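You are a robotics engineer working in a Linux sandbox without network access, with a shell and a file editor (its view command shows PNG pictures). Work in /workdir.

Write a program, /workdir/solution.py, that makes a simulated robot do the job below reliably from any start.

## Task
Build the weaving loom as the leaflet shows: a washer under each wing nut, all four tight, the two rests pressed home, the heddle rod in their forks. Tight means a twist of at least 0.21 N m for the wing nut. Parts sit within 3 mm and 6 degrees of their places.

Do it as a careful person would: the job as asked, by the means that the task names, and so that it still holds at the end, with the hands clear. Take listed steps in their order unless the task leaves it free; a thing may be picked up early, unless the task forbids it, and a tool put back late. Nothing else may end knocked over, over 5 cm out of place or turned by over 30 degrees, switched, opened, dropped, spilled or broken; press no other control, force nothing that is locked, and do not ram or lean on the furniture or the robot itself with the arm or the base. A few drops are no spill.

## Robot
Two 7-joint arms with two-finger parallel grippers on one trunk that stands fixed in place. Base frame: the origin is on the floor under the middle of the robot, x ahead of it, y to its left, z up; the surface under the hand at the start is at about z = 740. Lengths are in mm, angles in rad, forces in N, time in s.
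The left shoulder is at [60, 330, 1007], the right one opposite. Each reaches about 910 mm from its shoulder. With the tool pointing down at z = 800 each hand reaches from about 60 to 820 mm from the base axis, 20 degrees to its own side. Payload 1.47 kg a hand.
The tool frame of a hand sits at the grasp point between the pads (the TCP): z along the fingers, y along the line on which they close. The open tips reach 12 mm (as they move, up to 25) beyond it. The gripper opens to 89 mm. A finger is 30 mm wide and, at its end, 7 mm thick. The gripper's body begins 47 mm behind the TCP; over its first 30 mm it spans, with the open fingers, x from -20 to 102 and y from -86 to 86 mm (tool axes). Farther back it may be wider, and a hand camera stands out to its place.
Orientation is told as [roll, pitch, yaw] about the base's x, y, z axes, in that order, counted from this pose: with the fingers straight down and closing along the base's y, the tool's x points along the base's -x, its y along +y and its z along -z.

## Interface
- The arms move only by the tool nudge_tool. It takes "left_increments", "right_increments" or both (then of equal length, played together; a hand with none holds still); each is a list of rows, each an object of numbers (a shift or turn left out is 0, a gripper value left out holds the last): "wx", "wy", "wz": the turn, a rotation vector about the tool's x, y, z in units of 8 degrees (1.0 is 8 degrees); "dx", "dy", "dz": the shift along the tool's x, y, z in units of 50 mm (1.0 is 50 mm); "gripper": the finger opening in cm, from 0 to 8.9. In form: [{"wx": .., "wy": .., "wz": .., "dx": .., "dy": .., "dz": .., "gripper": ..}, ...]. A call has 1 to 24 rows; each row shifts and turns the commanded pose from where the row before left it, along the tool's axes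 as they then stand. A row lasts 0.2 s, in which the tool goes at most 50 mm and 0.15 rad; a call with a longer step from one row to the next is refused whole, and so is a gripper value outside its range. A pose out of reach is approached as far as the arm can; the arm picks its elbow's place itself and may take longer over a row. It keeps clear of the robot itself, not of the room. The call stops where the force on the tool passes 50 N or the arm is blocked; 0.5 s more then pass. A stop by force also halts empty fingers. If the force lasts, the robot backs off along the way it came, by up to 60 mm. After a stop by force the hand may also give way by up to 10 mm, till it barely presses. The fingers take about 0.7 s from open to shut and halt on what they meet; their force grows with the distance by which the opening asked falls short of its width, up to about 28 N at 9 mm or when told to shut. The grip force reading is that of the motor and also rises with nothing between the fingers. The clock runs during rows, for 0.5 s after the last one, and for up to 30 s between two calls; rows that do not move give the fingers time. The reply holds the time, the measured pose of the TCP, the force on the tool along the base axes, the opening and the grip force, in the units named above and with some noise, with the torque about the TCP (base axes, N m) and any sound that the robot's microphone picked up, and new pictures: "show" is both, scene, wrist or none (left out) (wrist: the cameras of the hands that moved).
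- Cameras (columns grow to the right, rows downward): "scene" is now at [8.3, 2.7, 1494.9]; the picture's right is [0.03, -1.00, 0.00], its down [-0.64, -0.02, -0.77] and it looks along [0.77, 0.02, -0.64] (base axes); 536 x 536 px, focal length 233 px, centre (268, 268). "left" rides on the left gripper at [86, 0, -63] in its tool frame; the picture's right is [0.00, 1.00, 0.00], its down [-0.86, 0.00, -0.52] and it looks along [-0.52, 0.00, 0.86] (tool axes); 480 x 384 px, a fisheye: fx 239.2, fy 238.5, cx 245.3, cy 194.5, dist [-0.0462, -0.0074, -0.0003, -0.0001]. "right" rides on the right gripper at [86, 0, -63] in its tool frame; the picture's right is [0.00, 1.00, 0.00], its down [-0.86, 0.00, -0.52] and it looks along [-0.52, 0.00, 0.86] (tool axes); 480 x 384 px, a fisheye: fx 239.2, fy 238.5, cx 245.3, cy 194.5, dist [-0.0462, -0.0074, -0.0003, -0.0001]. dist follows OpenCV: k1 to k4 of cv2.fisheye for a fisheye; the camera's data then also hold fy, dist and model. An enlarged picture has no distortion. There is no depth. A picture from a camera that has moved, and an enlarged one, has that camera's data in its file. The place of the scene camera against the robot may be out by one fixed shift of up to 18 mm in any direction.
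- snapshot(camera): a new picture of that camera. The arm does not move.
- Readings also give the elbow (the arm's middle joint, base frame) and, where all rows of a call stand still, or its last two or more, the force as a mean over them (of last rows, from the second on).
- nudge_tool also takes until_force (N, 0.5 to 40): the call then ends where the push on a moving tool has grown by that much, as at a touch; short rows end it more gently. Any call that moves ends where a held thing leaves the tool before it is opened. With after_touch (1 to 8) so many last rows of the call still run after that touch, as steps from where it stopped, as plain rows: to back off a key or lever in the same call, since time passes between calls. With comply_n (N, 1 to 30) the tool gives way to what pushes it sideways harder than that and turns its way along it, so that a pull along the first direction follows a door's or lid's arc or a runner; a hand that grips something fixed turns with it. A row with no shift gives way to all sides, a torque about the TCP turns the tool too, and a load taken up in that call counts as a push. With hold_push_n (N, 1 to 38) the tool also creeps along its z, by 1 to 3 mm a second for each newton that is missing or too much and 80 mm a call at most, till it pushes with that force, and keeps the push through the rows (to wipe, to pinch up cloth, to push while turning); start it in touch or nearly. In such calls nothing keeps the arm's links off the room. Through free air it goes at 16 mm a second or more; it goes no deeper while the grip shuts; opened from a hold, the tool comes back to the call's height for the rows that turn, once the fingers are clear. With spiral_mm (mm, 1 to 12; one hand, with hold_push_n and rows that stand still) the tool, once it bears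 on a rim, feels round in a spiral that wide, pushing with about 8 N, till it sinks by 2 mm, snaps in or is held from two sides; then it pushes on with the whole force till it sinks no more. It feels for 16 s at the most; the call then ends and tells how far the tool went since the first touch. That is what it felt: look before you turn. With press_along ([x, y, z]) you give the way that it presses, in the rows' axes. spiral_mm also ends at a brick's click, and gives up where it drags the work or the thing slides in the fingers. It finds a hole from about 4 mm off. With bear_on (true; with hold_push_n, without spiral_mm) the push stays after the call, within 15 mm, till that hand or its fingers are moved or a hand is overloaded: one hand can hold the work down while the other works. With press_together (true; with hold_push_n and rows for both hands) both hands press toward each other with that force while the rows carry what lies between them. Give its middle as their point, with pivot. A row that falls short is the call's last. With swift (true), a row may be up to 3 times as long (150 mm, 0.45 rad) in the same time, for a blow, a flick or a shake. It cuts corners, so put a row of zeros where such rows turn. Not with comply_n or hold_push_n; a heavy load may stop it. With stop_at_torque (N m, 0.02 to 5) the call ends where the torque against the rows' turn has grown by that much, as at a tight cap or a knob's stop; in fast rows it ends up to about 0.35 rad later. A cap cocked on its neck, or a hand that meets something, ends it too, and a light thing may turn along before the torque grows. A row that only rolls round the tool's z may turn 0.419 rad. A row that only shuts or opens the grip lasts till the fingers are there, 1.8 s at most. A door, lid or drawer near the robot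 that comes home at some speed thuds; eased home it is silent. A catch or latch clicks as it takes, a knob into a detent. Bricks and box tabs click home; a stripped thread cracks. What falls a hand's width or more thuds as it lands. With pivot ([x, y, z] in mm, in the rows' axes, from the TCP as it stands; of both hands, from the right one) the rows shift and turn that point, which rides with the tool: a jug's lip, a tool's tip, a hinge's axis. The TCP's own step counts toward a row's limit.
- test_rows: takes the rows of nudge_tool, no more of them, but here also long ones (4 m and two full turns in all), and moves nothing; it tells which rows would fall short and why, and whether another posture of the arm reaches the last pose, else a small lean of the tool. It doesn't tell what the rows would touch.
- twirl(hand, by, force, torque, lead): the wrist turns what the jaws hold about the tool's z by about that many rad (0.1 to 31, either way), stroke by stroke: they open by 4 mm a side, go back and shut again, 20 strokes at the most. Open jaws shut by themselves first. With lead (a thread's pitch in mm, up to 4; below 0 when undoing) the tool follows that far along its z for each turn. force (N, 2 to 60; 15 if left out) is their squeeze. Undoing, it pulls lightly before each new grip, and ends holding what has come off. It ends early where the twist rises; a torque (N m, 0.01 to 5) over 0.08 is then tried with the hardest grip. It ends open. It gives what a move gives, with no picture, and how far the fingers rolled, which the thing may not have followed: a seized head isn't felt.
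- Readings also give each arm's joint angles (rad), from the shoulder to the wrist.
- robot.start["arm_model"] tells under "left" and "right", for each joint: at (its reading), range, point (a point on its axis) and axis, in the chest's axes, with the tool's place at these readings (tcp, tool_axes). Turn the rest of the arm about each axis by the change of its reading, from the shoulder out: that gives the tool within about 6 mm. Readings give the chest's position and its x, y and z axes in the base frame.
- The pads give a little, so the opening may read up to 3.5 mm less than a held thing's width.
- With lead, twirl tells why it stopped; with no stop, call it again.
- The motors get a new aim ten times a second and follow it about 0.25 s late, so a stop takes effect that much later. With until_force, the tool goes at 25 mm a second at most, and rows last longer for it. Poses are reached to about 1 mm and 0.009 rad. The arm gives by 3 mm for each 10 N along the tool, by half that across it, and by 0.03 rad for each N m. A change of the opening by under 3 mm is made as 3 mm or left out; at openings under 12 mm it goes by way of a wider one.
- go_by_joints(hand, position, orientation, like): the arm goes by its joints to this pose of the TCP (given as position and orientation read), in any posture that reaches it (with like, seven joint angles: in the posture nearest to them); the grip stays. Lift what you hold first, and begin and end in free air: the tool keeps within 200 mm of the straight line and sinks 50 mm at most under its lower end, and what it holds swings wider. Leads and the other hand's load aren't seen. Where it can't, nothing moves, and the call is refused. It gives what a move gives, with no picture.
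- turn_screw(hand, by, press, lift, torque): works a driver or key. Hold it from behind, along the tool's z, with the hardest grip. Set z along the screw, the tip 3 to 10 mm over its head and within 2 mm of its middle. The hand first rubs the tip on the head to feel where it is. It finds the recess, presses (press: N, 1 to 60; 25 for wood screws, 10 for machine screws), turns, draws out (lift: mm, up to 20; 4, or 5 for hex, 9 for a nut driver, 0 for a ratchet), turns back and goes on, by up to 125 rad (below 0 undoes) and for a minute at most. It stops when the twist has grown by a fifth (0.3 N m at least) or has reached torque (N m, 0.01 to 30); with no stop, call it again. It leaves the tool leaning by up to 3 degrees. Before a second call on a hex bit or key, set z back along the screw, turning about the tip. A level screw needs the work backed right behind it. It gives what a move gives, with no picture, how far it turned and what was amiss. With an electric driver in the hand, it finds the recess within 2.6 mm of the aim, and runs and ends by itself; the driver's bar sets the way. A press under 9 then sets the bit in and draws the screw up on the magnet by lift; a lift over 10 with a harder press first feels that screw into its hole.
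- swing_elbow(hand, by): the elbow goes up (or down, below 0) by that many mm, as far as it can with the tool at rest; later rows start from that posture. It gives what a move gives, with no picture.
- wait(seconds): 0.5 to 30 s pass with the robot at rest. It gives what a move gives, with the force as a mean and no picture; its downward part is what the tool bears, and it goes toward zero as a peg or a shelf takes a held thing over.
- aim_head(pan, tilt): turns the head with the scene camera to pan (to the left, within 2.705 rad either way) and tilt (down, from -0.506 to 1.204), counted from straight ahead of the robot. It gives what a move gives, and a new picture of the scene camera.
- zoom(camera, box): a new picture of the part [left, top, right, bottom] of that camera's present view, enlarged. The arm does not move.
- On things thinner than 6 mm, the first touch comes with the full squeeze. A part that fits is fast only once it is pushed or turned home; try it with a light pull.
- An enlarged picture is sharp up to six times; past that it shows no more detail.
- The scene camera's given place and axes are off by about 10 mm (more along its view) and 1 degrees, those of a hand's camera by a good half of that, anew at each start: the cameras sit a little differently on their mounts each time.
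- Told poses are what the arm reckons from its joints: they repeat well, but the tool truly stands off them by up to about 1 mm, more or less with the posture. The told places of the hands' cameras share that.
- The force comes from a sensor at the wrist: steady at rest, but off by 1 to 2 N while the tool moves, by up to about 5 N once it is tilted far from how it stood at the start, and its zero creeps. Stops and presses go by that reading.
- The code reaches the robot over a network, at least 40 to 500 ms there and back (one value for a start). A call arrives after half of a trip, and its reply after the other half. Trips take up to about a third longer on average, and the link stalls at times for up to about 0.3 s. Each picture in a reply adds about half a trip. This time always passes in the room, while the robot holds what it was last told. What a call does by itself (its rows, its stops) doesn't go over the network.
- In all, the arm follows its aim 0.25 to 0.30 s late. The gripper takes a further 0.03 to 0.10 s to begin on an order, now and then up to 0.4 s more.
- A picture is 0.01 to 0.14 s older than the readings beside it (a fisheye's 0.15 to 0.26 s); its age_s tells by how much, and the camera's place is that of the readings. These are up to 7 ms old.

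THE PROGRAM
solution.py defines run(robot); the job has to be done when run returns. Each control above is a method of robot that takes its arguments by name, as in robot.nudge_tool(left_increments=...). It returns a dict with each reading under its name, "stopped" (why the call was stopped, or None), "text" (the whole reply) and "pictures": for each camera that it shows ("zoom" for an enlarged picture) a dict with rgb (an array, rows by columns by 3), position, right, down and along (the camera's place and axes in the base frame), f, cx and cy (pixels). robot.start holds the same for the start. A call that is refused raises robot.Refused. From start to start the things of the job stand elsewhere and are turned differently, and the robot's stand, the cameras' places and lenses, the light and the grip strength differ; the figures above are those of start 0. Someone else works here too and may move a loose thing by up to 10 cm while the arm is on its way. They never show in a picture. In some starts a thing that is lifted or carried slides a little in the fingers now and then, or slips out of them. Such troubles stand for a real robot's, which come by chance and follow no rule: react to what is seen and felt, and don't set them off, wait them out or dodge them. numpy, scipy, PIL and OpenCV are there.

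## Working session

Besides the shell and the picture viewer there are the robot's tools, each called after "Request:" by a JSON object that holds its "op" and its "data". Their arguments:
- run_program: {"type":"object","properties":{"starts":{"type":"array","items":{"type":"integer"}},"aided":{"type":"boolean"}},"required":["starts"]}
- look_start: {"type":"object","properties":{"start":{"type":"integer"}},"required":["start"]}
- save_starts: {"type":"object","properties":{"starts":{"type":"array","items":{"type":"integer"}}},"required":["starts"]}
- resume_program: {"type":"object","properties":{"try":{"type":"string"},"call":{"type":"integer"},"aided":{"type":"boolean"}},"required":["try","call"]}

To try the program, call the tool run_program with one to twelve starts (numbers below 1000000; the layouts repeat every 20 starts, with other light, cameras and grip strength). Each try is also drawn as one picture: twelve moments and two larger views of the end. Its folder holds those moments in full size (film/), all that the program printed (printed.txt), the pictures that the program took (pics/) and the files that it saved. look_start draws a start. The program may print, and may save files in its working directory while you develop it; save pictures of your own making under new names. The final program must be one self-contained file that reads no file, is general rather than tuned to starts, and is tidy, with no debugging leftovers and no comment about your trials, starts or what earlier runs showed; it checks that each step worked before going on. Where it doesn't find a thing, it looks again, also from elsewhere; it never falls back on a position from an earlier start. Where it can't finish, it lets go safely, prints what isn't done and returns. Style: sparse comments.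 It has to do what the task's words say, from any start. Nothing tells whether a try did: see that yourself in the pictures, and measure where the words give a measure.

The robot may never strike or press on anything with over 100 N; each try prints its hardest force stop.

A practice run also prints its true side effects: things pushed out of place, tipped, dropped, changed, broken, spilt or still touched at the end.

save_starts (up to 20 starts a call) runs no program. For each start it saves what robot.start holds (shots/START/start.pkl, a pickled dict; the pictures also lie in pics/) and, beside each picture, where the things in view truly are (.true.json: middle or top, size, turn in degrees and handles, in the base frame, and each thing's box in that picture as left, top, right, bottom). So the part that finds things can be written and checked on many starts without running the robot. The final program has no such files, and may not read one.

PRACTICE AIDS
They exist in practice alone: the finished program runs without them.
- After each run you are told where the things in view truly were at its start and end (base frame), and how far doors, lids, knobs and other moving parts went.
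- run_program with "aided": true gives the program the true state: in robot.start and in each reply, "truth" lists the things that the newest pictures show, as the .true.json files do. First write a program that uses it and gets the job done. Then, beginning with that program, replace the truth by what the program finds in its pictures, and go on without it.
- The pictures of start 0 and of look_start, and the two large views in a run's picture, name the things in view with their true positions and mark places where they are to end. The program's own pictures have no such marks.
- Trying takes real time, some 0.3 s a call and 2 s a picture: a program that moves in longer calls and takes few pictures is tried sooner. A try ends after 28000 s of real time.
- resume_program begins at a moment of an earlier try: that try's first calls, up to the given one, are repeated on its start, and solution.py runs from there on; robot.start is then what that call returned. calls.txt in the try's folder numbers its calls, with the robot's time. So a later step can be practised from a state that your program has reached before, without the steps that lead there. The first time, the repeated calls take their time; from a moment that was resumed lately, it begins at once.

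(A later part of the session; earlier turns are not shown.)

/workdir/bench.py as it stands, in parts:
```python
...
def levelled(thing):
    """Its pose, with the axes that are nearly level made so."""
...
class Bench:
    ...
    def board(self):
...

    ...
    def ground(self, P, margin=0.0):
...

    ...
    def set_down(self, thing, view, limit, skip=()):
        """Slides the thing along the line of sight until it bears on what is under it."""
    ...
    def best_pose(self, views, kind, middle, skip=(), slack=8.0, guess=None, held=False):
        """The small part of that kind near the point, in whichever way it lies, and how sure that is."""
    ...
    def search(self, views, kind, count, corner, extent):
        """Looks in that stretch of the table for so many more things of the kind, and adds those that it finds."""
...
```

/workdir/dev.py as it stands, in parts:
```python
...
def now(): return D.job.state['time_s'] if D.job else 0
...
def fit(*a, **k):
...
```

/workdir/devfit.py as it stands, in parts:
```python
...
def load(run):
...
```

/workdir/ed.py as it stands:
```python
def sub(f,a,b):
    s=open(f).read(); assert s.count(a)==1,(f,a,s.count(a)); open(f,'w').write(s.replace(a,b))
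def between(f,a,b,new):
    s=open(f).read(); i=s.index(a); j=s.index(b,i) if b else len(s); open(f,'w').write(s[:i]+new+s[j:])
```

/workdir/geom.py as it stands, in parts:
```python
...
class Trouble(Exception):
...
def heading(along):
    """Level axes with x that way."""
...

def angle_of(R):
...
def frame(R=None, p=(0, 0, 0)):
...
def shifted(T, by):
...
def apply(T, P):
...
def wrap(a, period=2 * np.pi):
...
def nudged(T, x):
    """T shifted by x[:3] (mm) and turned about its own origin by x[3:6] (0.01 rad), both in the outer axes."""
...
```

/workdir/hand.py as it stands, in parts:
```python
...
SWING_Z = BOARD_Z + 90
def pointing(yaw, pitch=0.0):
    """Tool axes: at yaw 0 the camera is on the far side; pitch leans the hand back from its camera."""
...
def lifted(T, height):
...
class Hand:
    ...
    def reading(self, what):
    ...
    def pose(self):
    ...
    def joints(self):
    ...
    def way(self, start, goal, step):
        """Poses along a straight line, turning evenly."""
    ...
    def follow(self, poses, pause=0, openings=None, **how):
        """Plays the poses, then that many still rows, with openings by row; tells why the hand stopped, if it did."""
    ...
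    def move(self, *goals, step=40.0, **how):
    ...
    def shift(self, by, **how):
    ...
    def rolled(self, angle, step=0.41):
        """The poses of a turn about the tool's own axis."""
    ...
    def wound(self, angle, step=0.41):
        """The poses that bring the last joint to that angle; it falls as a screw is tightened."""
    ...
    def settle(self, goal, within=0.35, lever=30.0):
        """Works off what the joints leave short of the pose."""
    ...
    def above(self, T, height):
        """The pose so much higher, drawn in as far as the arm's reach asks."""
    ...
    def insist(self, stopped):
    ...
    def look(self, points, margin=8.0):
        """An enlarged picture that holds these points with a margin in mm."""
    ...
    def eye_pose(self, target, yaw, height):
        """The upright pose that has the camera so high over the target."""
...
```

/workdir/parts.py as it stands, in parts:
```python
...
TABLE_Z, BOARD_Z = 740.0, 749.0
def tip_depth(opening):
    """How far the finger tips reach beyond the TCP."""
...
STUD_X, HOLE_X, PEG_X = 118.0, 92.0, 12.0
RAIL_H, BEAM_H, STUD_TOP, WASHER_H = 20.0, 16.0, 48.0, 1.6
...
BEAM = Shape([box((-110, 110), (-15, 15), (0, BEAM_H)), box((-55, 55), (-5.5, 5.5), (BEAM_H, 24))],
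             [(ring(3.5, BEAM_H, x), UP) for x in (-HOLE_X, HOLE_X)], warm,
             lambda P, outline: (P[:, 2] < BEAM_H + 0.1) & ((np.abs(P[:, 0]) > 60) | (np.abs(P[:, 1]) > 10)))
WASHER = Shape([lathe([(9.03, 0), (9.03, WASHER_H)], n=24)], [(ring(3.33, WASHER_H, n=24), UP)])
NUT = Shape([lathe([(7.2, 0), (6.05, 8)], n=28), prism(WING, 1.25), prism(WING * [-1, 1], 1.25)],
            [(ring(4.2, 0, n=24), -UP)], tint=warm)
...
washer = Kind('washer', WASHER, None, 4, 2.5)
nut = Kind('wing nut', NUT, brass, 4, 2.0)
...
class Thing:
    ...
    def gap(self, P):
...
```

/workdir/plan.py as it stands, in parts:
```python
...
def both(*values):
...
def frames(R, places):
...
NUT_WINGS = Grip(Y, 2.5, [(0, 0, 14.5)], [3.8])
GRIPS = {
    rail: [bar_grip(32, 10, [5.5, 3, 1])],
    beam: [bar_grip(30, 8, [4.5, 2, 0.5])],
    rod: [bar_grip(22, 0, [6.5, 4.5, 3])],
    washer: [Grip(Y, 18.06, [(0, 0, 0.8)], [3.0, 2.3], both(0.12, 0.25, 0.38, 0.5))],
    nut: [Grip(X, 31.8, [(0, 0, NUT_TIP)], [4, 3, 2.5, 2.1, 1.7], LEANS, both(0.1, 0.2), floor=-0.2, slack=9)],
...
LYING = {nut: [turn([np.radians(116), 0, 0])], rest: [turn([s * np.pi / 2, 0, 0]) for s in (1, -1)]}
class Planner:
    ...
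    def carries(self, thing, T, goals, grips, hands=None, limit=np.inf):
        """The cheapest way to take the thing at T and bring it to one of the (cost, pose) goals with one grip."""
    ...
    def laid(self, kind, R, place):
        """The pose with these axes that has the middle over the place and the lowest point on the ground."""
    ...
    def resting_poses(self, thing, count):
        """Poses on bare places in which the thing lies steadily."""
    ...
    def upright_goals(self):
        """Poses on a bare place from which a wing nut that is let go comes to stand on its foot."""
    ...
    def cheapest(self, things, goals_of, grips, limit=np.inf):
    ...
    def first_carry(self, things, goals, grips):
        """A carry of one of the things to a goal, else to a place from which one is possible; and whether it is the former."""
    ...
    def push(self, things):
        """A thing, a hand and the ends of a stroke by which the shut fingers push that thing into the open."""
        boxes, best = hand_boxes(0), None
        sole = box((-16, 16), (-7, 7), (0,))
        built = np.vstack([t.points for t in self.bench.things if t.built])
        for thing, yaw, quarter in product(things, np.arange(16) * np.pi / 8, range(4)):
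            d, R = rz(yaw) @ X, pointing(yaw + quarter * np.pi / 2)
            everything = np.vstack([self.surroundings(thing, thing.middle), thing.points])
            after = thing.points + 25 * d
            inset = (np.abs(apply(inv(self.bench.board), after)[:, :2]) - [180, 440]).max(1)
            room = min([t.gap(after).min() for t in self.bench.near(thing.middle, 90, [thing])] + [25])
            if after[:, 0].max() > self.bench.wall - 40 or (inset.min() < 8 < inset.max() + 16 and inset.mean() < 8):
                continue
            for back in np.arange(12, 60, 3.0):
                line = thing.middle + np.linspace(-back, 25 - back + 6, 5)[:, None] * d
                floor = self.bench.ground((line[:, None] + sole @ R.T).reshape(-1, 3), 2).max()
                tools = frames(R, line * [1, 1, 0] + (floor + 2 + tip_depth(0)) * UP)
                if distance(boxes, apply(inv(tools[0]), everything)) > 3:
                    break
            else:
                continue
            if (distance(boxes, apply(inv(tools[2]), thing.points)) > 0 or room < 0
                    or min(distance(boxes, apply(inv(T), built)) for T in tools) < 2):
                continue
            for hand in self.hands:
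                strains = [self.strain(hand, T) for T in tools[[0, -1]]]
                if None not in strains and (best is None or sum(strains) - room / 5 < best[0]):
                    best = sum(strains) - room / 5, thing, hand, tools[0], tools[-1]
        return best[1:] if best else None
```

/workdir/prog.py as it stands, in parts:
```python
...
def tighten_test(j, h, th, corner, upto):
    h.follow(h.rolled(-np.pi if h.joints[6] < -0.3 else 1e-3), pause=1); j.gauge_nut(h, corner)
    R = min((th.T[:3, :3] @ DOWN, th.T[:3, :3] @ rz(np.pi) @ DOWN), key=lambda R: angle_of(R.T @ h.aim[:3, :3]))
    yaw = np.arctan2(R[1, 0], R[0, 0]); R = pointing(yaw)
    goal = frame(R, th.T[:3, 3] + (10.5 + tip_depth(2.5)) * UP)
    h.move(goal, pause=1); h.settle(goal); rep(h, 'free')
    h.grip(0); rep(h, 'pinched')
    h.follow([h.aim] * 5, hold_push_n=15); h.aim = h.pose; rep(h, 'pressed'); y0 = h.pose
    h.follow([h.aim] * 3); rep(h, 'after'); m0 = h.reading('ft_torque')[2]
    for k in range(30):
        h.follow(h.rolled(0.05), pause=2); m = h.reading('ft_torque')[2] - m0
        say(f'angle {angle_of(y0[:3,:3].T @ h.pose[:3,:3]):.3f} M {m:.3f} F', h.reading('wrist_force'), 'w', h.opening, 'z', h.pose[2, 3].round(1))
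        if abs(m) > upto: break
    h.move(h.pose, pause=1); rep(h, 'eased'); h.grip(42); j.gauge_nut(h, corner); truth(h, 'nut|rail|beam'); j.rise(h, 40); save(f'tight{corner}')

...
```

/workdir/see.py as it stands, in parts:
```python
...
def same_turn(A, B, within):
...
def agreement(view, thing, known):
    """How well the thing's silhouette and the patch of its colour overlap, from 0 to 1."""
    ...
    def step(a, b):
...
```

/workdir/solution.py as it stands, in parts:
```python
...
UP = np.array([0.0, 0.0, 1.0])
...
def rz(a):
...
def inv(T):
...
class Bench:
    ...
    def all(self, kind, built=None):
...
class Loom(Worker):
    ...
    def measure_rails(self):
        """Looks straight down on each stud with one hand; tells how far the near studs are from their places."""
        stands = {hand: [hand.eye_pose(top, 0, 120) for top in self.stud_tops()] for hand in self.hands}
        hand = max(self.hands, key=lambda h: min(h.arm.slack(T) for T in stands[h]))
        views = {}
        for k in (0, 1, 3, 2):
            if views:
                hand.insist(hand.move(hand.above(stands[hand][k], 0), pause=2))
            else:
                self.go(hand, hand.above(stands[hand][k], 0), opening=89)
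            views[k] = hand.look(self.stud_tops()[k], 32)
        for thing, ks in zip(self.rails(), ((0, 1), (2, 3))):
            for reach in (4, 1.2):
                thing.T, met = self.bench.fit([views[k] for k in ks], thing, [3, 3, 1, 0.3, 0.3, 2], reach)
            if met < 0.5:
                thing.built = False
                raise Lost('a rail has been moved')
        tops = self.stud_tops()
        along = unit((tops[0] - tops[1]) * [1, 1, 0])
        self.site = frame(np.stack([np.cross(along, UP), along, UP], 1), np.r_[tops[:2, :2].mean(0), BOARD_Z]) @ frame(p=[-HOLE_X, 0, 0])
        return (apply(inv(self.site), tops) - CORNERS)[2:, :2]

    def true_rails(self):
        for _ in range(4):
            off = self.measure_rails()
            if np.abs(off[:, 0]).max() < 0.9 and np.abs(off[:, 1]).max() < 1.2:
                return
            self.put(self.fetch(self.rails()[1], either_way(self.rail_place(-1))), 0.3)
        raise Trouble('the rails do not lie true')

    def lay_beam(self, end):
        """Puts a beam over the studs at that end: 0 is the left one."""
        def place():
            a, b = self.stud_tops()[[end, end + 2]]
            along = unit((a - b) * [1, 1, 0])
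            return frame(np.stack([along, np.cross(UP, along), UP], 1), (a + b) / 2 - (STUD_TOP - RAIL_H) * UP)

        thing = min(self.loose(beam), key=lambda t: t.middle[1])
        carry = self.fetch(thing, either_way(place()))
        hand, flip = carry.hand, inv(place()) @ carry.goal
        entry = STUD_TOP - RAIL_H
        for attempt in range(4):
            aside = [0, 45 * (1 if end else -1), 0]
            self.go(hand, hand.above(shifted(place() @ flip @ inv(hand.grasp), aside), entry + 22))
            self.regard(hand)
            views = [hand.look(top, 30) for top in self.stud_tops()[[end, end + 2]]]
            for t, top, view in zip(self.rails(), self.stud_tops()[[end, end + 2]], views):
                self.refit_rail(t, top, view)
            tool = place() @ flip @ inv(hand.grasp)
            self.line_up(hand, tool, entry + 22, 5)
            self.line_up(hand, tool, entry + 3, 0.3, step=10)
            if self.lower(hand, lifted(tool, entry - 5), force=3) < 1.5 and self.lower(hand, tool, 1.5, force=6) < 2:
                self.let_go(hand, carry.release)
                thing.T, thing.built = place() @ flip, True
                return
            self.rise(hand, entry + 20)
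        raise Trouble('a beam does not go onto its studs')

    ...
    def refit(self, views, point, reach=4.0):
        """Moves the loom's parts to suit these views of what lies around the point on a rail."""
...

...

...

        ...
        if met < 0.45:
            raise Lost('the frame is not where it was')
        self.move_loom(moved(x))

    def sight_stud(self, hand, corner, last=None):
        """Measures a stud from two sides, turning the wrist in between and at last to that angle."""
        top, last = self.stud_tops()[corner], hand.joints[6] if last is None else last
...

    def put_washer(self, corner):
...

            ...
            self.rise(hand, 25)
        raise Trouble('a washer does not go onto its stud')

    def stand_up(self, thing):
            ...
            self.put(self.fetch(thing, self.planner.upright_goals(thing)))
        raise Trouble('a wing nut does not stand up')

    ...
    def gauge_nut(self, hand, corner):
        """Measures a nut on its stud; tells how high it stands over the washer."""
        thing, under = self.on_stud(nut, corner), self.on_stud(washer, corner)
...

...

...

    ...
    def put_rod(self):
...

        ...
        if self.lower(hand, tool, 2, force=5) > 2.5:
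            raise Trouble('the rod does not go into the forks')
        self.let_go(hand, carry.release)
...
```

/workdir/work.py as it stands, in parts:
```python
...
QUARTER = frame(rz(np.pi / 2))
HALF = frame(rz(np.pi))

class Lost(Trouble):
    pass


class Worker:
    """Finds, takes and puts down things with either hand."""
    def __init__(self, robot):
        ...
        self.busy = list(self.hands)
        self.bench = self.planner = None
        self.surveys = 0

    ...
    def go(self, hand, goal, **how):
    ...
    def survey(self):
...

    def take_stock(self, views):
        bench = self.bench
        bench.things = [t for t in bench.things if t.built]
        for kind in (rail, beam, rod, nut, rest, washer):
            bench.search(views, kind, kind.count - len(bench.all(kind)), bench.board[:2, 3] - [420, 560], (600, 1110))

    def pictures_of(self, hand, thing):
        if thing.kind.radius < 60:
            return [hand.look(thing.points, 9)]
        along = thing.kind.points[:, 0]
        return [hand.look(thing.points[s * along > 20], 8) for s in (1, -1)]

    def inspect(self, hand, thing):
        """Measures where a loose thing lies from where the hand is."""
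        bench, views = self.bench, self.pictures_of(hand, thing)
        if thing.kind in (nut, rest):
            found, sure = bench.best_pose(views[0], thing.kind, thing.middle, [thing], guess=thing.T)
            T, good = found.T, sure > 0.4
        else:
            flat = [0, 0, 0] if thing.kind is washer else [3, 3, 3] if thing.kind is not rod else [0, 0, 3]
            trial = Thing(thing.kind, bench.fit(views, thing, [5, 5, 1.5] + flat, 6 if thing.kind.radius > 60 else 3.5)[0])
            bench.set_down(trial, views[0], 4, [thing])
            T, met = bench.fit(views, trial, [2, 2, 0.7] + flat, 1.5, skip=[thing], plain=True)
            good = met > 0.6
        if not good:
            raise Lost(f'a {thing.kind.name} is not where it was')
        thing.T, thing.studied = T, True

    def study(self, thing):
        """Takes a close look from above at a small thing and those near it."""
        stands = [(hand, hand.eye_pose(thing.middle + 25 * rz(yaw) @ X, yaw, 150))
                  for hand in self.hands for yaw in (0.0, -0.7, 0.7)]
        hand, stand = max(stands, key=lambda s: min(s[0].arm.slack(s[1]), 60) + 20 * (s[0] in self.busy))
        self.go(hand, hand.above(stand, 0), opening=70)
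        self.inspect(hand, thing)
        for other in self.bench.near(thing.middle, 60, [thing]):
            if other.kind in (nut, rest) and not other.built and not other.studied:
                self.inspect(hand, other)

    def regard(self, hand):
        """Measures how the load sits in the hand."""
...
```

```bash
cd /workdir && python3 - <<'E'
from ed import *
sub('plan.py',"or (inset.min() < 8 < inset.max() + 16 and inset.mean() < 8):","or (inset.max() > -8 and inset.min() < 8):")
sub('work.py','''class Lost(Trouble):
    pass


''','')
sub('work.py',"        self.bench = self.planner = None\n","        self.bench = self.planner = self.carry = None\n")
between('work.py','    def take_stock',None,'''    def take_stock(self, views):
        bench = self.bench
        bench.things = [t for t in bench.things if t.built]
        for kind in (rail, beam, rod, nut, rest, washer):
            bench.search(views, kind, kind.count - len(bench.all(kind)), bench.board[:2, 3] - [420, 560], (600, 1110))

    def pictures_of(self, hand, thing):
        if thing.kind.radius < 60:
            return [hand.look(thing.points, 9)]
        along = thing.kind.points[:, 0]
        return [hand.look(thing.points[s * along > 20], 8) for s in (1, -1)]

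    def inspect(self, hand, thing):
        """Measures where a loose thing lies from where the hand is."""
        bench, views = self.bench, self.pictures_of(hand, thing)
        if thing.kind in LYING:
            found, sure = bench.best_pose(views, thing.kind, thing.middle, [thing], guess=thing.T)
            T, good = found.T, sure > (0.25 if same_turn(found.T[:3, :3], thing.T[:3, :3], 0.15) else 0.4)
        else:
            flat = [0, 0, 0] if thing.kind is washer else [3, 3, 3] if thing.kind is not rod else [0, 0, 3]
            trial = Thing(thing.kind, bench.fit(views, thing, [5, 5, 1.5] + flat, 6 if thing.kind.radius > 60 else 3.5)[0])
            trial.T, met = bench.fit(views, trial, [2, 2, 0.7] + flat, 1.5, skip=[thing], plain=True)
            trial.T = levelled(trial)
            bench.set_down(trial, views[0], 4, [thing])
            T, met = bench.fit(views, trial, [2, 2, 0.7, 0.2, 0.2, flat[2]], 1.5, skip=[thing], plain=True)
            good = met > 0.55
        if not good:
            raise Lost(f'a {thing.kind.name} is not where it was')
        thing.T, thing.studied = T, True

    def study(self, thing):
        """Looks closely, from two sides, at a small thing and those of its kind next to it."""
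        bench, kind = self.bench, thing.kind
        group = [t for t in bench.all(kind, built=False) if not t.studied and np.linalg.norm(t.middle - thing.middle) < 2 * kind.radius]
        points = np.vstack([t.points for t in group])
        stands = [(hand, hand.eye_pose(points.mean(0) + 25 * rz(yaw) @ X, yaw, 160)) for hand in self.hands for yaw in (0.0, -0.7, 0.7)]
        hand, stand = max(stands, key=lambda s: min(s[0].arm.slack(s[1]), 60) + 20 * (s[0] in self.busy) - 20 * abs(s[1][1, 0]))
        self.go(hand, hand.above(stand, 0), opening=89)
        views = [hand.look(points, 0.6 * kind.radius)]
        aside = max((hand.aim @ frame(p=70 * s * Y) for s in (1, -1)), key=hand.arm.slack)
        hand.insist(hand.move(hand.above(aside, 0), pause=2))
        views.append(hand.look(points, 0.6 * kind.radius))
        bench.things = [t for t in bench.things if t not in group]
        found = bench.search(views, kind, len(group), points.min(0)[:2] - 15, np.ptp(points, axis=0)[:2] + 30)
        for t in found:
            better, sure = bench.best_pose(views, kind, t.middle, [t], guess=t.T)
            t.T, t.studied = better.T, sure > 0.25
        if sum(t.studied for t in found) < len(group):
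            raise Lost(f'a {kind.name} is not where it was')

    def regard(self, hand):
        """Measures how the load sits in the hand."""
        thing, views = hand.load, self.pictures_of(hand, hand.load)
        thing.T = views[0].tool @ hand.grasp
        long, pinched = thing.kind.radius > 60, hand.opening < 5
        spread = [0.7, 0.7, 0.5, 1, 1, 1] if pinched else [2, 2, 2] + [4 if long else 12] * 3
        T, met = self.bench.fit(views, thing, spread, 4 if long else 2, step=2 if pinched else 4, plain=pinched)
        if met < 0.7 and thing.kind in LYING and not pinched:
            T = self.bench.best_pose(views, thing.kind, thing.middle, [thing], guess=T, held=True)[0].T
            T = min((T, T @ HALF), key=lambda option: angle_of(option[:3, :3].T @ thing.T[:3, :3]))
        elif met < 0.7 and not pinched:
            wider = self.bench.fit(views, thing, 3 * np.array(spread), 14 if long else 5, rounds=9)
            T = wider[0] if wider[1] > met else T
        thing.T = T
        thing.T, met = self.bench.fit(views, thing, spread, 1.2, plain=True)
        if met < 0.45:
            raise Lost(f'the {thing.kind.name} is not to be seen in the hand')
        hand.grasp = inv(views[0].tool) @ thing.T

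    def lower(self, hand, goal, beyond=0.0, force=3.5):
        """Goes down to the pose, slowly at last, and stops at a touch; tells how far above the pose it ends."""
        end = shifted(hand.aim, goal[:3, 3] - hand.pose[:3, 3])
        slow = lifted(end, min(4, hand.aim[2, 3] - end[2, 3]))
        hand.follow(hand.way(hand.aim, slow, 10) + hand.way(slow, lifted(end, -beyond), 1), until_force=force)
        return hand.pose[2, 3] - goal[2, 3]

    def line_up(self, hand, goal, height, within=0.35, **how):
        """Goes to that height straight above the pose, exactly."""
        over = lifted(goal, height)
        hand.insist(hand.move(over, pause=1, **how))
        hand.settle(over, within, hand.load.kind.radius if hand.load else 30)

    def rise(self, hand, height):
        goal = hand.above(hand.aim, height)
        for _ in range(2):
            first = lifted(hand.aim, min(10, height))
            stopped = hand.follow(hand.way(hand.aim, first, 4) + hand.way(first, goal, 20), pause=2)
            if not stopped:
                break
        hand.insist(stopped)

    def approach(self, carry):
        """Looks at the thing from above its grip; gives the same carry for where it truly lies, if there is one."""
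        hand, thing = carry.hand, carry.thing
        self.go(hand, hand.above(carry.tool, 70 if thing.kind.radius > 60 else 42), opening=carry.opening)
        self.inspect(hand, thing)
        exact = self.planner.carries(thing, thing.T, [(0, carry.goal), (0, carry.goal @ HALF)], [carry.grip], [hand], carry.cost + 3)
        if exact and angle_of(exact.tool[:3, :3].T @ carry.tool[:3, :3]) < 0.4 and np.linalg.norm((exact.tool - carry.tool)[:3, 3]) < 60:
            return exact
        self.planner.failed.append((hand, carry.tool))
        return None

    def clasp(self, carry):
        """Goes down around the thing and grips it; tells whether that worked."""
        hand, grip = carry.hand, carry.grip
        self.line_up(hand, carry.tool, 35, openings={0: carry.opening})
        tips = apply(carry.tool, grip.lows)
        grounded = (tips[:, 2] - self.bench.ground(tips, 1.5)).min() < 0.8
        for other in self.bench.near(carry.thing.middle, carry.thing.kind.radius + 5):
            other.studied &= other.gap(carry.thing.points).min() > 4
        if self.lower(hand, carry.tool, 2.0 * grounded) < 2.5:
            if not hand.grip(max(grip.width - 9, 0)) and max(grip.width - 4, 1.5) < hand.opening < grip.width + 2:
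                self.carry = carry
                hand.load, hand.grasp = carry.thing, inv(hand.pose) @ carry.tool @ carry.grasp
                hand.grasp[1, 3] = carry.grasp[1, 3]
                return True
            hand.grip(carry.opening)
        self.planner.failed.append((hand, carry.tool))
        self.rise(hand, 45)
        return False

    def let_go(self, hand, opening, height=50):
        hand.load = None
        hand.grip(opening)
        self.rise(hand, height)

    def put(self, carry, within=0.8):
        """Sets the load down at the carry's goal and sees how it lies."""
        hand, thing = carry.hand, carry.thing
        planned = carry.goal @ inv(carry.grasp)
        self.go(hand, hand.above(planned, 35))
        self.regard(hand)
        tool = carry.goal @ inv(hand.grasp)
        if thing.kind in LYING:
            held, within = planned @ hand.grasp, 3
            tool = shifted(planned, (self.planner.laid(thing.kind, held[:3, :3], apply(carry.goal, thing.kind.middle)) - held)[:3, 3])
        self.line_up(hand, tool, 8, within, step=10, until_force=5)
        if self.lower(hand, tool, 0.7 if thing.kind is nut else 2.0) > 6:
            raise Trouble(f'something is in the way of the {thing.kind.name}')
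        self.let_go(hand, carry.release)
        self.inspect(hand, thing)

    def put_back(self, hand):
        """Sets the load down where it was taken, or failing that where it is."""
        try:
            if hand.pose[2, 3] > self.carry.tool[2, 3] + 3:
                self.go(hand, hand.above(self.carry.tool, 45))
                hand.insist(hand.move(lifted(self.carry.tool, 30)))
        except Trouble as trouble:
            print(trouble)
        if hand.load:
            P = hand.load.points
            self.lower(hand, lifted(hand.pose, -(P[:, 2] - self.bench.ground(P)).min()), 2.0)
            self.let_go(hand, self.carry.opening)

    def push_free(self, things):
        """Pushes one of the things, none of which can be gripped, into the open."""
        stroke = self.planner.push(things)
        if stroke is None:
            raise Trouble(f'there is no way to take a {things[0].kind.name}')
        thing, hand, start, end = stroke
        self.go(hand, hand.above(start, 45), opening=0)
        self.line_up(hand, start, 40, 0.6)
        self.planner.failed.append((hand, start))
        if self.lower(hand, start) < 2:
            hand.shift((end - start)[:3, 3], step=4, until_force=10)
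            thing.T = shifted(thing.T, 0.8 * (hand.pose - start)[:3, 3] * [1, 1, 0])
            hand.shift(0.1 * (start - end)[:3, 3])
        self.rise(hand, 45)
        for other in self.bench.near(thing.middle, 50):
            other.studied = False

    def loose(self, kind, suits=lambda thing: True):
        """The loose things of a kind; those that may lie in any way have been looked at closely."""
        while kind in LYING and any(not t.studied for t in self.bench.all(kind, built=False)):
            self.study(next(t for t in self.bench.all(kind, built=False) if not t.studied))
        return [t for t in self.bench.all(kind, built=False) if suits(t)]

    def fetch(self, kind, goals, grips=None, suits=lambda thing: True):
        """Ends with a thing of the kind in a hand, in a grip that suits one of the (cost, pose) goals."""
        for _ in range(10):
            things = self.loose(kind, suits)
            if not things:
                raise Lost(f'a {kind.name} is missing')
            carry, final = self.planner.first_carry(things, goals, grips or GRIPS[kind])
            if carry is None:
                self.push_free(things)
                continue
            carry = self.approach(carry)
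            if carry and self.clasp(carry):
                self.rise(carry.hand, 45)
                self.regard(carry.hand)
                if final:
                    return carry
                self.put(carry)
        raise Trouble(f'a {kind.name} could not be taken')
''')
E
cat > job.py <<'E'
from work import *

BEAM_TOP = RAIL_H + BEAM_H
CORNERS = np.array([(s * HOLE_X, t * STUD_X, STUD_TOP) for s in (1, -1) for t in (1, -1)])
WRIST, AROUND_NUT, FORK = 2.93, 42, 8
TIGHT = 0.3


def either_way(T):
    return [(0.0, T), (0.0, T @ HALF)]


def any_way(place):
    return [(0.0, frame(rz(a), place)) for a in np.arange(12) * np.pi / 6]


def nearer_way(T, like):
    return min((T, T @ HALF), key=lambda option: angle_of(option[:3, :3].T @ like[:3, :3]))


def upright(thing):
    return thing.T[2, 2] > 0.98


class Loom(Worker):
    """The site is a frame on the board with the rails along its y. Slots count from far to near and from left to right."""

    def mounted(self, kind, slot):
        return next((t for t in self.bench.all(kind, built=True) if t.slot == slot), None)

    def mount(self, thing, slot):
        thing.built, thing.slot = True, slot

    def stud_tops(self):
        return np.array([top for side in (0, 1) for top in
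                         sorted(apply(self.mounted(rail, side).T, [(s * STUD_X, 0, STUD_TOP) for s in (1, -1)]), key=lambda p: -p[1])])

    def place(self, kind, slot):
        """Where a part belongs, as the rails lie now."""
        if kind is rail:
            return self.site @ frame(p=(HOLE_X, -HOLE_X)[slot] * X) @ QUARTER
        if kind is rest:
            return self.mounted(rail, slot).T @ frame(p=RAIL_H * UP)
        tops = self.stud_tops()
        if kind in (washer, nut):
            return frame(p=tops[slot] + (BEAM_TOP + WASHER_H * (kind is nut) - STUD_TOP) * UP)
        a, b = tops[[slot, slot + 2]] if kind is beam else (tops[:2].mean(0), tops[2:].mean(0))
        return frame(heading(a - b), (a + b) / 2 + (RAIL_H + 28 * (kind is rod) - STUD_TOP) * UP)

    def move_loom(self, by):
        for t in self.bench.things[1:]:
            t.T = by @ t.T if t.built else t.T
        self.site = by @ self.site

    def refit(self, views, point, reach=4.0, around=45):
        """Moves the loom's parts to suit these views of what lies around the point."""
        centre = frame(p=point)
        near = self.bench.near(point, around + 45)
        parts = [t for t in near if t.built and t.kind in (rail, beam, washer) and t.gap(point)[0] < around]
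        sights = [[v.behind([t for t in near if t is not own]) for v in views] for own in parts]

        def moved(x):
            return nudged(centre, np.r_[x[:3], 0, 0, x[3]]) @ inv(centre)

        def place(x):
            play = {beam: moved(np.r_[x[4:6], 0, x[6]]), washer: moved(np.r_[x[7:9], 0, 0])}
            return [(v, t.kind.shape, moved(x) @ play.get(t.kind, np.eye(4)) @ t.T) for t, sight in zip(parts, sights) for v in sight]

        x, met = fit(place, [reach, reach, 1.2, 0.4 * reach, 0.6, 0.6, 1, 0.3, 0.3], reach, rounds=8, plain=True)
        if met < 0.45:
            raise Lost('the frame is not where it was')
        self.move_loom(moved(x))

    def choose_site(self):
        def cost(site):
            tools = frames(pointing(0), apply(site, CORNERS + [0, 0, 35]))
            slack = np.max([hand.arm.slack(tools) for hand in self.hands], 0).min()
            x, y = (site[:3, 3] - self.bench.board[:3, 3])[:2]
            blocking = sum(self.in_the_way(t, site) for t in self.bench.things[1:])
            return 0.4 * max(20 - slack, 0) + blocking + abs(x + 55) / 50 + abs(y - 30) / 200

        self.site = min((self.bench.board @ frame(p=[x, y, 0]) for x in (-68, -62, -55) for y in range(-20, 150, 10)), key=cost)

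    def in_the_way(self, thing, site):
        return (not thing.built and thing.kind is not rail
                and (np.abs(apply(inv(site), thing.points)[:, :2]) < [HOLE_X + 24, 146]).all(1).any())

    def put_aside(self, thing, suits):
        goals = [(0.2 * abs(T[0, 3] - 440) / 40, T) for T in self.planner.resting_poses(thing, 3)]
        self.put(self.fetch(thing.kind, goals, suits=suits))

    def lay_rails(self):
        for _ in range(10):
            blocking = [t for t in self.bench.things if self.in_the_way(t, self.site)]
            slots = [side for side in (0, 1) if not self.mounted(rail, side)]
            if not slots:
                return
            if blocking:
                self.put_aside(blocking[0], lambda t: self.in_the_way(t, self.site))
                continue
            if len(self.loose(rail)) < len(slots):
                raise Lost('a rail is missing')
            options = []
            for thing, side in product(self.loose(rail), slots):
                place = Thing(rail, self.place(rail, side))
                if all(place.gap(t.points).min() > 5 for t in self.bench.all(rail) if t is not thing):
                    carry = self.planner.carries(thing, thing.T, either_way(place.T), GRIPS[rail])
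                    options.append((carry.cost if carry else 99, thing, side))
            if not options:
                thing = min(self.loose(rail), key=lambda t: t.middle[0])
                self.put_aside(thing, lambda t: t is thing)
                continue
            _, thing, side = min(options, key=lambda o: o[0])
            self.put(self.fetch(rail, either_way(self.place(rail, side)), suits=lambda t: t is thing), 0.35)
            self.mount(thing, side)
            self.site = nearer_way(thing.T, self.place(rail, side)) @ inv(self.place(rail, side)) @ self.site
        raise Trouble('the rails could not be laid')

    def measure_rails(self):
        """Looks straight down on each stud with one hand; tells how far the near studs are from their places."""
        stands = {hand: [hand.eye_pose(top, 0, 125) for top in self.stud_tops()] for hand in self.hands}
        hand = max(self.hands, key=lambda h: min(h.arm.slack(T) for T in stands[h]))
        self.go(hand, hand.above(stands[hand][0], 0), opening=89)
        views = {}
        for k in (0, 1, 3, 2):
            hand.insist(hand.move(hand.above(stands[hand][k], 0), pause=2))
            views[k] = hand.look(self.stud_tops()[k] - (STUD_TOP - RAIL_H) * UP, 42)
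        for side in (0, 1):
            thing = self.mounted(rail, side)
            for reach in (4, 1.2):
                thing.T, met = self.bench.fit([views[2 * side], views[2 * side + 1]], thing, [3, 3, 1, 0.1, 0.1, 2], reach, plain=reach < 2)
            if met < 0.5:
                raise Lost('a rail has been moved')
        tops = self.stud_tops()
        self.site = frame(heading(tops[0] - tops[1]), np.r_[tops[:2, :2].mean(0), BOARD_Z]) @ inv(QUARTER) @ frame(p=-HOLE_X * X)
        for t in self.bench.things:
            if t.built and t.kind in (beam, washer, nut):
                T = self.place(t.kind, t.slot)
                t.T = T if t.kind is not nut else shifted(t.T, (T - t.T)[:3, 3] * [1, 1, 0])
        return (apply(inv(self.site), tops) - CORNERS)[2:, :2]

    def slide_rail(self, thing, change):
        """Slides a rail over the board by that small change of its pose."""
        carry = self.planner.carries(thing, thing.T, [(0, thing.T)], GRIPS[rail])
        carry = carry and self.approach(carry)
        if carry and self.clasp(carry):
            hand = carry.hand
            self.regard(hand)
            tool = change @ carry.tool @ carry.grasp @ inv(hand.grasp)
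            tool = frame(heading(tool[:3, :3] @ hand.pose[:3, :3].T @ X) @ hand.pose[:3, :3], np.r_[tool[:2, 3], hand.pose[2, 3]])
            hand.insist(hand.move(tool, step=1, pause=1))
            hand.settle(tool, 0.3, STUD_X)
            self.let_go(hand, carry.release)

    def true_rails(self):
        """Sees that the rails lie parallel, level with each other and as far apart as the beams' holes."""
        framed = bool(self.bench.all(beam, built=True))
        for _ in range(5):
            off = self.measure_rails()
            if abs(off[:, 1].mean()) < (1.8 if framed else 1.4) and (framed or np.abs(off[:, 0]).max() < 1.3):
                return
            thing = self.mounted(rail, 1)
            goal = shifted(thing.T, -off[:, 1].mean() * self.site[:3, 1]) if framed else self.place(rail, 1)
            self.slide_rail(thing, nearer_way(goal, thing.T) @ inv(thing.T))
        raise Trouble('the rails do not lie true')

    def lay_beam(self, end):
        if self.mounted(beam, end):
            return
        carry = self.fetch(beam, either_way(self.place(beam, end)))
        hand, entry = carry.hand, STUD_TOP - RAIL_H

        def tool():
            return nearer_way(self.place(beam, end), carry.goal) @ inv(hand.grasp)

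        for _ in range(4):
            self.go(hand, hand.above(shifted(tool(), (-45, 45)[end] * Y), entry + 22))
            self.regard(hand)
            tops = self.stud_tops()[[end, end + 2]]
            self.refit([hand.look(top, 30) for top in tops], tops.mean(0), 3, HOLE_X)
            self.line_up(hand, tool(), entry + 22, 5)
            self.line_up(hand, tool(), entry + 3, 0.3, step=10)
            if self.lower(hand, lifted(tool(), entry - 5), force=4) < 1.5 and self.lower(hand, tool(), 1.5, force=7) < 2:
                self.let_go(hand, carry.release)
                carry.thing.T = self.place(beam, end)
                self.mount(carry.thing, end)
                return
            self.rise(hand, entry + 20)
        raise Trouble('a beam does not go onto its studs')

    def sight_stud(self, hand, corner, last=None):
        """Measures a stud from two sides, turning the wrist in between and at last to that angle."""
        top, last = self.stud_tops()[corner], hand.joints[6] if last is None else last
        views = []
        for angle in (last - 1.4 * np.sign(last), last):
            hand.insist(hand.follow(hand.wound(angle), pause=2))
            views.append(hand.look(top - 10 * UP, 24))
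        self.refit(views, top)
        return self.stud_tops()[corner]

    def put_washer(self, corner):
        if self.mounted(washer, corner):
            return
        carry = self.fetch(washer, any_way(self.stud_tops()[corner] - 6 * UP))
        hand, thing = carry.hand, carry.thing
        for _ in range(4):
            self.go(hand, hand.above(carry.goal @ inv(hand.grasp), 35))
            top = self.sight_stud(hand, corner)
            self.regard(hand)
            tool = frame(heading(thing.T[:3, 0]), top) @ inv(hand.grasp)
            self.line_up(hand, tool, 3, 0.3, step=10)
            if self.lower(hand, lifted(tool, -7), force=4.5) < 3:
                self.let_go(hand, carry.release, 30)
                thing.T = self.place(washer, corner)
                if self.bench.fit(self.pictures_of(hand, thing), thing, [0.7, 0.7, 0.5, 0, 0, 0], 1.5, plain=True)[1] < 0.45:
                    raise Lost('a washer does not lie on its beam')
                self.mount(thing, corner)
                return
            self.rise(hand, 25)
        raise Trouble('a washer does not go onto its stud')

    def stand_nut(self, goals):
        """Sees to it that a wing nut stands on its foot where it can be taken by its wings."""
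        for _ in range(6):
            standing = self.loose(nut, upright)
            if self.planner.cheapest(standing, lambda thing: goals, [NUT_WINGS]):
                return
            self.put(self.fetch(nut, self.planner.upright_goals()))
        raise Trouble('a wing nut does not stand up')

    def start_nut(self, corner):
        if self.mounted(nut, corner):
            return
        goals = any_way(self.stud_tops()[corner])
        self.stand_nut(goals)
        carry = self.fetch(nut, goals, [NUT_WINGS], upright)
        hand, thing = carry.hand, carry.thing
        for _ in range(3):
            self.go(hand, hand.above(carry.goal @ inv(carry.grasp), 30))
            top = self.sight_stud(hand, corner, WRIST)
            self.regard(hand)
            if np.linalg.norm(hand.grasp[:2, 3]) > 2 or not upright(thing):
                raise Trouble('a wing nut has slid in the fingers')
            tool = shifted(hand.aim, top - apply(hand.aim, hand.grasp[:3, 3]))
            self.line_up(hand, tool, 2.5, 0.3, step=10)
            if self.lower(hand, lifted(tool, -3), 3, force=3) < 1:
                self.mount(thing, corner)
                hand.follow(hand.wound(-WRIST, 0.3), hold_push_n=3)
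                hand.load, hand.aim = None, hand.pose
                hand.grip(AROUND_NUT)
                thing.T = frame(heading(thing.T[:3, 0]), np.r_[top[:2], thing.T[2, 3]])
                return
            self.rise(hand, 25)
        raise Trouble('a wing nut does not go onto its stud')

    def gauge_nut(self, hand, corner):
        """Measures a nut on its stud; tells how high it stands over the washer."""
        thing, under, across = self.mounted(nut, corner), self.mounted(washer, corner), self.mounted(beam, corner % 2)
        view = hand.look(thing.points, 10)
        found = []
        for angle in both(0.4, 0.8, 1.2, 1.57)[:-1]:
            trial = Thing(nut, thing.T @ frame(rz(angle)))
            sights = view, view.behind([trial]), view.behind([trial, under])

            def place(x):
                poses = (nudged(trial.T, np.r_[0, 0, x[3], 0, 0, x[4]]), shifted(under.T, np.r_[x[5:7], 0]),
                         nudged(across.T, np.r_[x[7:9], 0, 0, 0, x[9]]))
                return [(v, shape, shifted(T, x[:3])) for v, shape, T in zip(sights, (NUT, WASHER, BEAM), poses)]

            x, met = fit(place, [2, 2, 0.5, 2, 20, 0.25, 0.25, 0.4, 0.4, 1.5], 3, rounds=8, plain=True)
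            trial.T = place(x)[0][2]
            found.append((met * agreement(view, trial, []), x[:3], trial.T))
            if found[-1][0] > 0.55:
                break
        sure, by, T = max(found, key=lambda f: f[0])
        if sure < 0.3:
            raise Lost('a wing nut is not to be seen on its stud')
        self.move_loom(frame(p=by))
        thing.T = T
        return T[2, 3] - under.T[2, 3] - WASHER_H

    def over_nut(self, corner):
        """Brings a hand, open and upright, around the wings of a nut on its stud."""
        thing = self.mounted(nut, corner)
        tool = frame(pointing(0), thing.T[:3, 3] + 36 * UP)
        hand = max(self.hands, key=lambda h: min(h.arm.slack(tool), 40) + 20 * (h in self.busy))
        if np.linalg.norm((hand.pose - tool)[:3, 3]) > 5:
            self.go(hand, hand.above(tool, 30), opening=AROUND_NUT)
            self.gauge_nut(hand, corner)
            tool = frame(pointing(0), thing.T[:3, 3] + 36 * UP)
            self.line_up(hand, tool, 20)
            if self.lower(hand, tool) > 2:
                raise Trouble('the hand does not get around a wing nut')
        return hand

    def centre_on(self, hand, thing):
        """Puts the finger tips just above the boss of the nut."""
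        goal = frame(pointing(np.arctan2(hand.aim[1, 0], hand.aim[0, 0])), thing.T[:3, 3] + (10.5 + tip_depth(FORK)) * UP)
        hand.settle(goal, 0.6)

    def run_down(self, corner):
        """Spins the nut down with the fingers loosely astride its wings, until it bears on the washer."""
        thing, hand = self.mounted(nut, corner), self.over_nut(corner)
        gaps = []
        for _ in range(20):
            hand.insist(hand.follow(hand.wound(WRIST), pause=1))
            gaps.append(self.gauge_nut(hand, corner))
            behind = wrap(np.arctan2(hand.pose[1, 0], hand.pose[0, 0]) - np.arctan2(thing.T[1, 0], thing.T[0, 0]) + 0.6, np.pi) - 0.6
            if behind > 0.1:
                hand.insist(hand.follow(hand.rolled(behind), pause=1))
            self.centre_on(hand, thing)
            hand.grip(FORK)
            stopped = hand.follow(hand.wound(-WRIST, 0.1 if gaps[-1] < 1.7 else 0.41), stop_at_torque=0.07)
            thing.T = frame(rz(0.15) @ heading(hand.pose[:3, 0]), thing.T[:3, 3] - min(gaps[-1], 1) * UP)
            hand.aim = hand.pose
            hand.grip(AROUND_NUT)
            if stopped and self.gauge_nut(hand, corner) < 0.7:
                return
            if len(gaps) > 3 and gaps[-1] > gaps[-4] - 0.8:
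                break
        raise Trouble('a wing nut does not run down its thread')

    def tighten(self, corner):
        thing, hand = self.mounted(nut, corner), self.over_nut(corner)
        self.gauge_nut(hand, corner)
        behind = wrap(np.arctan2(hand.pose[1, 0], hand.pose[0, 0]) - np.arctan2(thing.T[1, 0], thing.T[0, 0]), np.pi)
        hand.insist(hand.follow(hand.rolled(behind - np.pi * (hand.joints[6] - behind < -1)), pause=1))
        self.gauge_nut(hand, corner)
        self.centre_on(hand, thing)
        hand.grip(0)
        hand.follow([hand.aim] * 5, hold_push_n=20)
        hand.aim = hand.pose
        hand.follow([hand.aim] * 3)
        zero = hand.reading('ft_torque')[2]
        for _ in range(30):
            hand.insist(hand.follow(hand.rolled(0.04), pause=3))
            twist = hand.reading('ft_torque')[2] - zero
            if twist > TIGHT:
                break
        thing.T = frame(heading(hand.pose[:3, 0]), thing.T[:3, 3])
        hand.move(hand.pose, pause=1)
        self.let_go(hand, AROUND_NUT, 30)
        self.gauge_nut(hand, corner)
        if twist < TIGHT:
            raise Trouble('a wing nut does not get tight')

    def put_rest(self, side):
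        if self.mounted(rest, side):
            return
        carry = self.fetch(rest, either_way(lifted(self.place(rest, side), 3)))
        hand, thing = carry.hand, carry.thing

        def tool():
            return nearer_way(self.place(rest, side), carry.goal) @ inv(hand.grasp)

        for _ in range(3):
            self.go(hand, hand.above(tool(), 50))
            middle = self.place(rest, side)[:3, 3]
            self.refit([hand.look(middle, 35)], middle, 3)
            self.regard(hand)
            self.line_up(hand, tool(), 14.5, 0.35, step=10)
            if self.lower(hand, tool(), force=10) < 10:
                self.mount(thing, side)
                self.let_go(hand, carry.release)
                return
            self.rise(hand, 30)
        raise Trouble('a rest does not go into its holes')

    def press_rest(self, side):
        thing, home = self.mounted(rest, side), self.place(rest, side)
        tool = frame(pointing(np.arctan2(self.site[1, 0], self.site[0, 0])), home[:3, 3] + (38 + tip_depth(24)) * UP)
        hand = max(self.hands, key=lambda h: min(h.arm.slack(tool), 40) + 20 * (h in self.busy))
        self.go(hand, hand.above(tool, 45), opening=24)
        self.line_up(hand, tool, 20)
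        self.lower(hand, tool, 2)
        for force in (10, 20, 30, 38):
            hand.follow([hand.aim] * 8, hold_push_n=force)
            hand.aim = hand.pose
        self.rise(hand, 45)
        thing.T = self.bench.fit(self.pictures_of(hand, thing), Thing(rest, home), [1, 1, 3, 2, 2, 2], 4, skip=[thing], plain=True)[0]

    def put_rod(self):
        if self.mounted(rod, 0):
            return
        carry = self.fetch(rod, either_way(self.place(rod, 0)))
        hand = carry.hand

        def tool():
            return nearer_way(self.place(rod, 0), carry.goal) @ inv(hand.grasp)

        self.go(hand, hand.above(shifted(tool(), -45 * Y), 45))
        self.regard(hand)
        middles = np.array([self.place(rest, side)[:3, 3] for side in (0, 1)])
        self.refit([hand.look(middle + 15 * UP, 40) for middle in middles], middles.mean(0), 3, HOLE_X)
        self.line_up(hand, tool(), 45, 5)
        self.line_up(hand, tool(), 18, 0.4, step=10)
        if self.lower(hand, tool(), 2, force=5) > 2.5:
            raise Trouble('the rod does not go into the forks')
        self.let_go(hand, carry.release)
        carry.thing.T = self.place(rod, 0)
        self.mount(carry.thing, 0)

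    def take_stock(self, views):
        built = [t for t in self.bench.things[1:] if t.built]
        if any(t.kind is beam for t in built):
            self.refit(views, self.site[:3, 3], 12, 200)
        else:
            for thing in built:
                thing.T, met = self.bench.fit(views, thing, [4, 4, 1, 0.1, 0.1, 2], 4)
                thing.built = met > 0.5
        super().take_stock(views)

    def free_hands(self):
        for hand in self.hands:
            if hand.load and not hand.load.built:
                self.put_back(hand)
            elif hand.pose[2, 3] < SWING_Z:
                self.let_go(hand, max(hand.opening + 5, AROUND_NUT * (hand.opening < 12)))

    def persist(self, step, *slot):
        """Does a step; after a mishap it puts down what it holds, looks at everything anew and tries again."""
        for attempt in range(5):
            try:
                if attempt:
                    self.free_hands()
                    self.survey()
                return step(*slot)
            except Trouble as trouble:
                print(trouble)
        raise Trouble('gave up')

    def steps(self):
        yield 'find the parts', self.prepare
        yield 'choose the site', self.choose_site
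        yield 'lay the rails', self.lay_rails
        yield 'lay the rails true', self.true_rails
        for end in range(2):
            yield f'lay beam {end + 1}', self.lay_beam, end
        for corner in range(4):
            yield f'put on washer {corner + 1}', self.put_washer, corner
        for corner in range(4):
            yield f'start wing nut {corner + 1}', self.start_nut, corner
            yield f'run down wing nut {corner + 1}', self.run_down, corner
        yield 'square the frame', self.true_rails
        for corner in (0, 2, 1, 3):
            yield f'tighten wing nut {corner + 1}', self.tighten, corner
        yield 'square the frame', self.measure_rails
        for side in range(2):
            yield f'set in rest {side + 1}', self.put_rest, side
            yield f'press home rest {side + 1}', self.press_rest, side
        yield 'lay the heddle rod in the forks', self.put_rod
E
python3 -c "import job"
```

```text
(no output)
```

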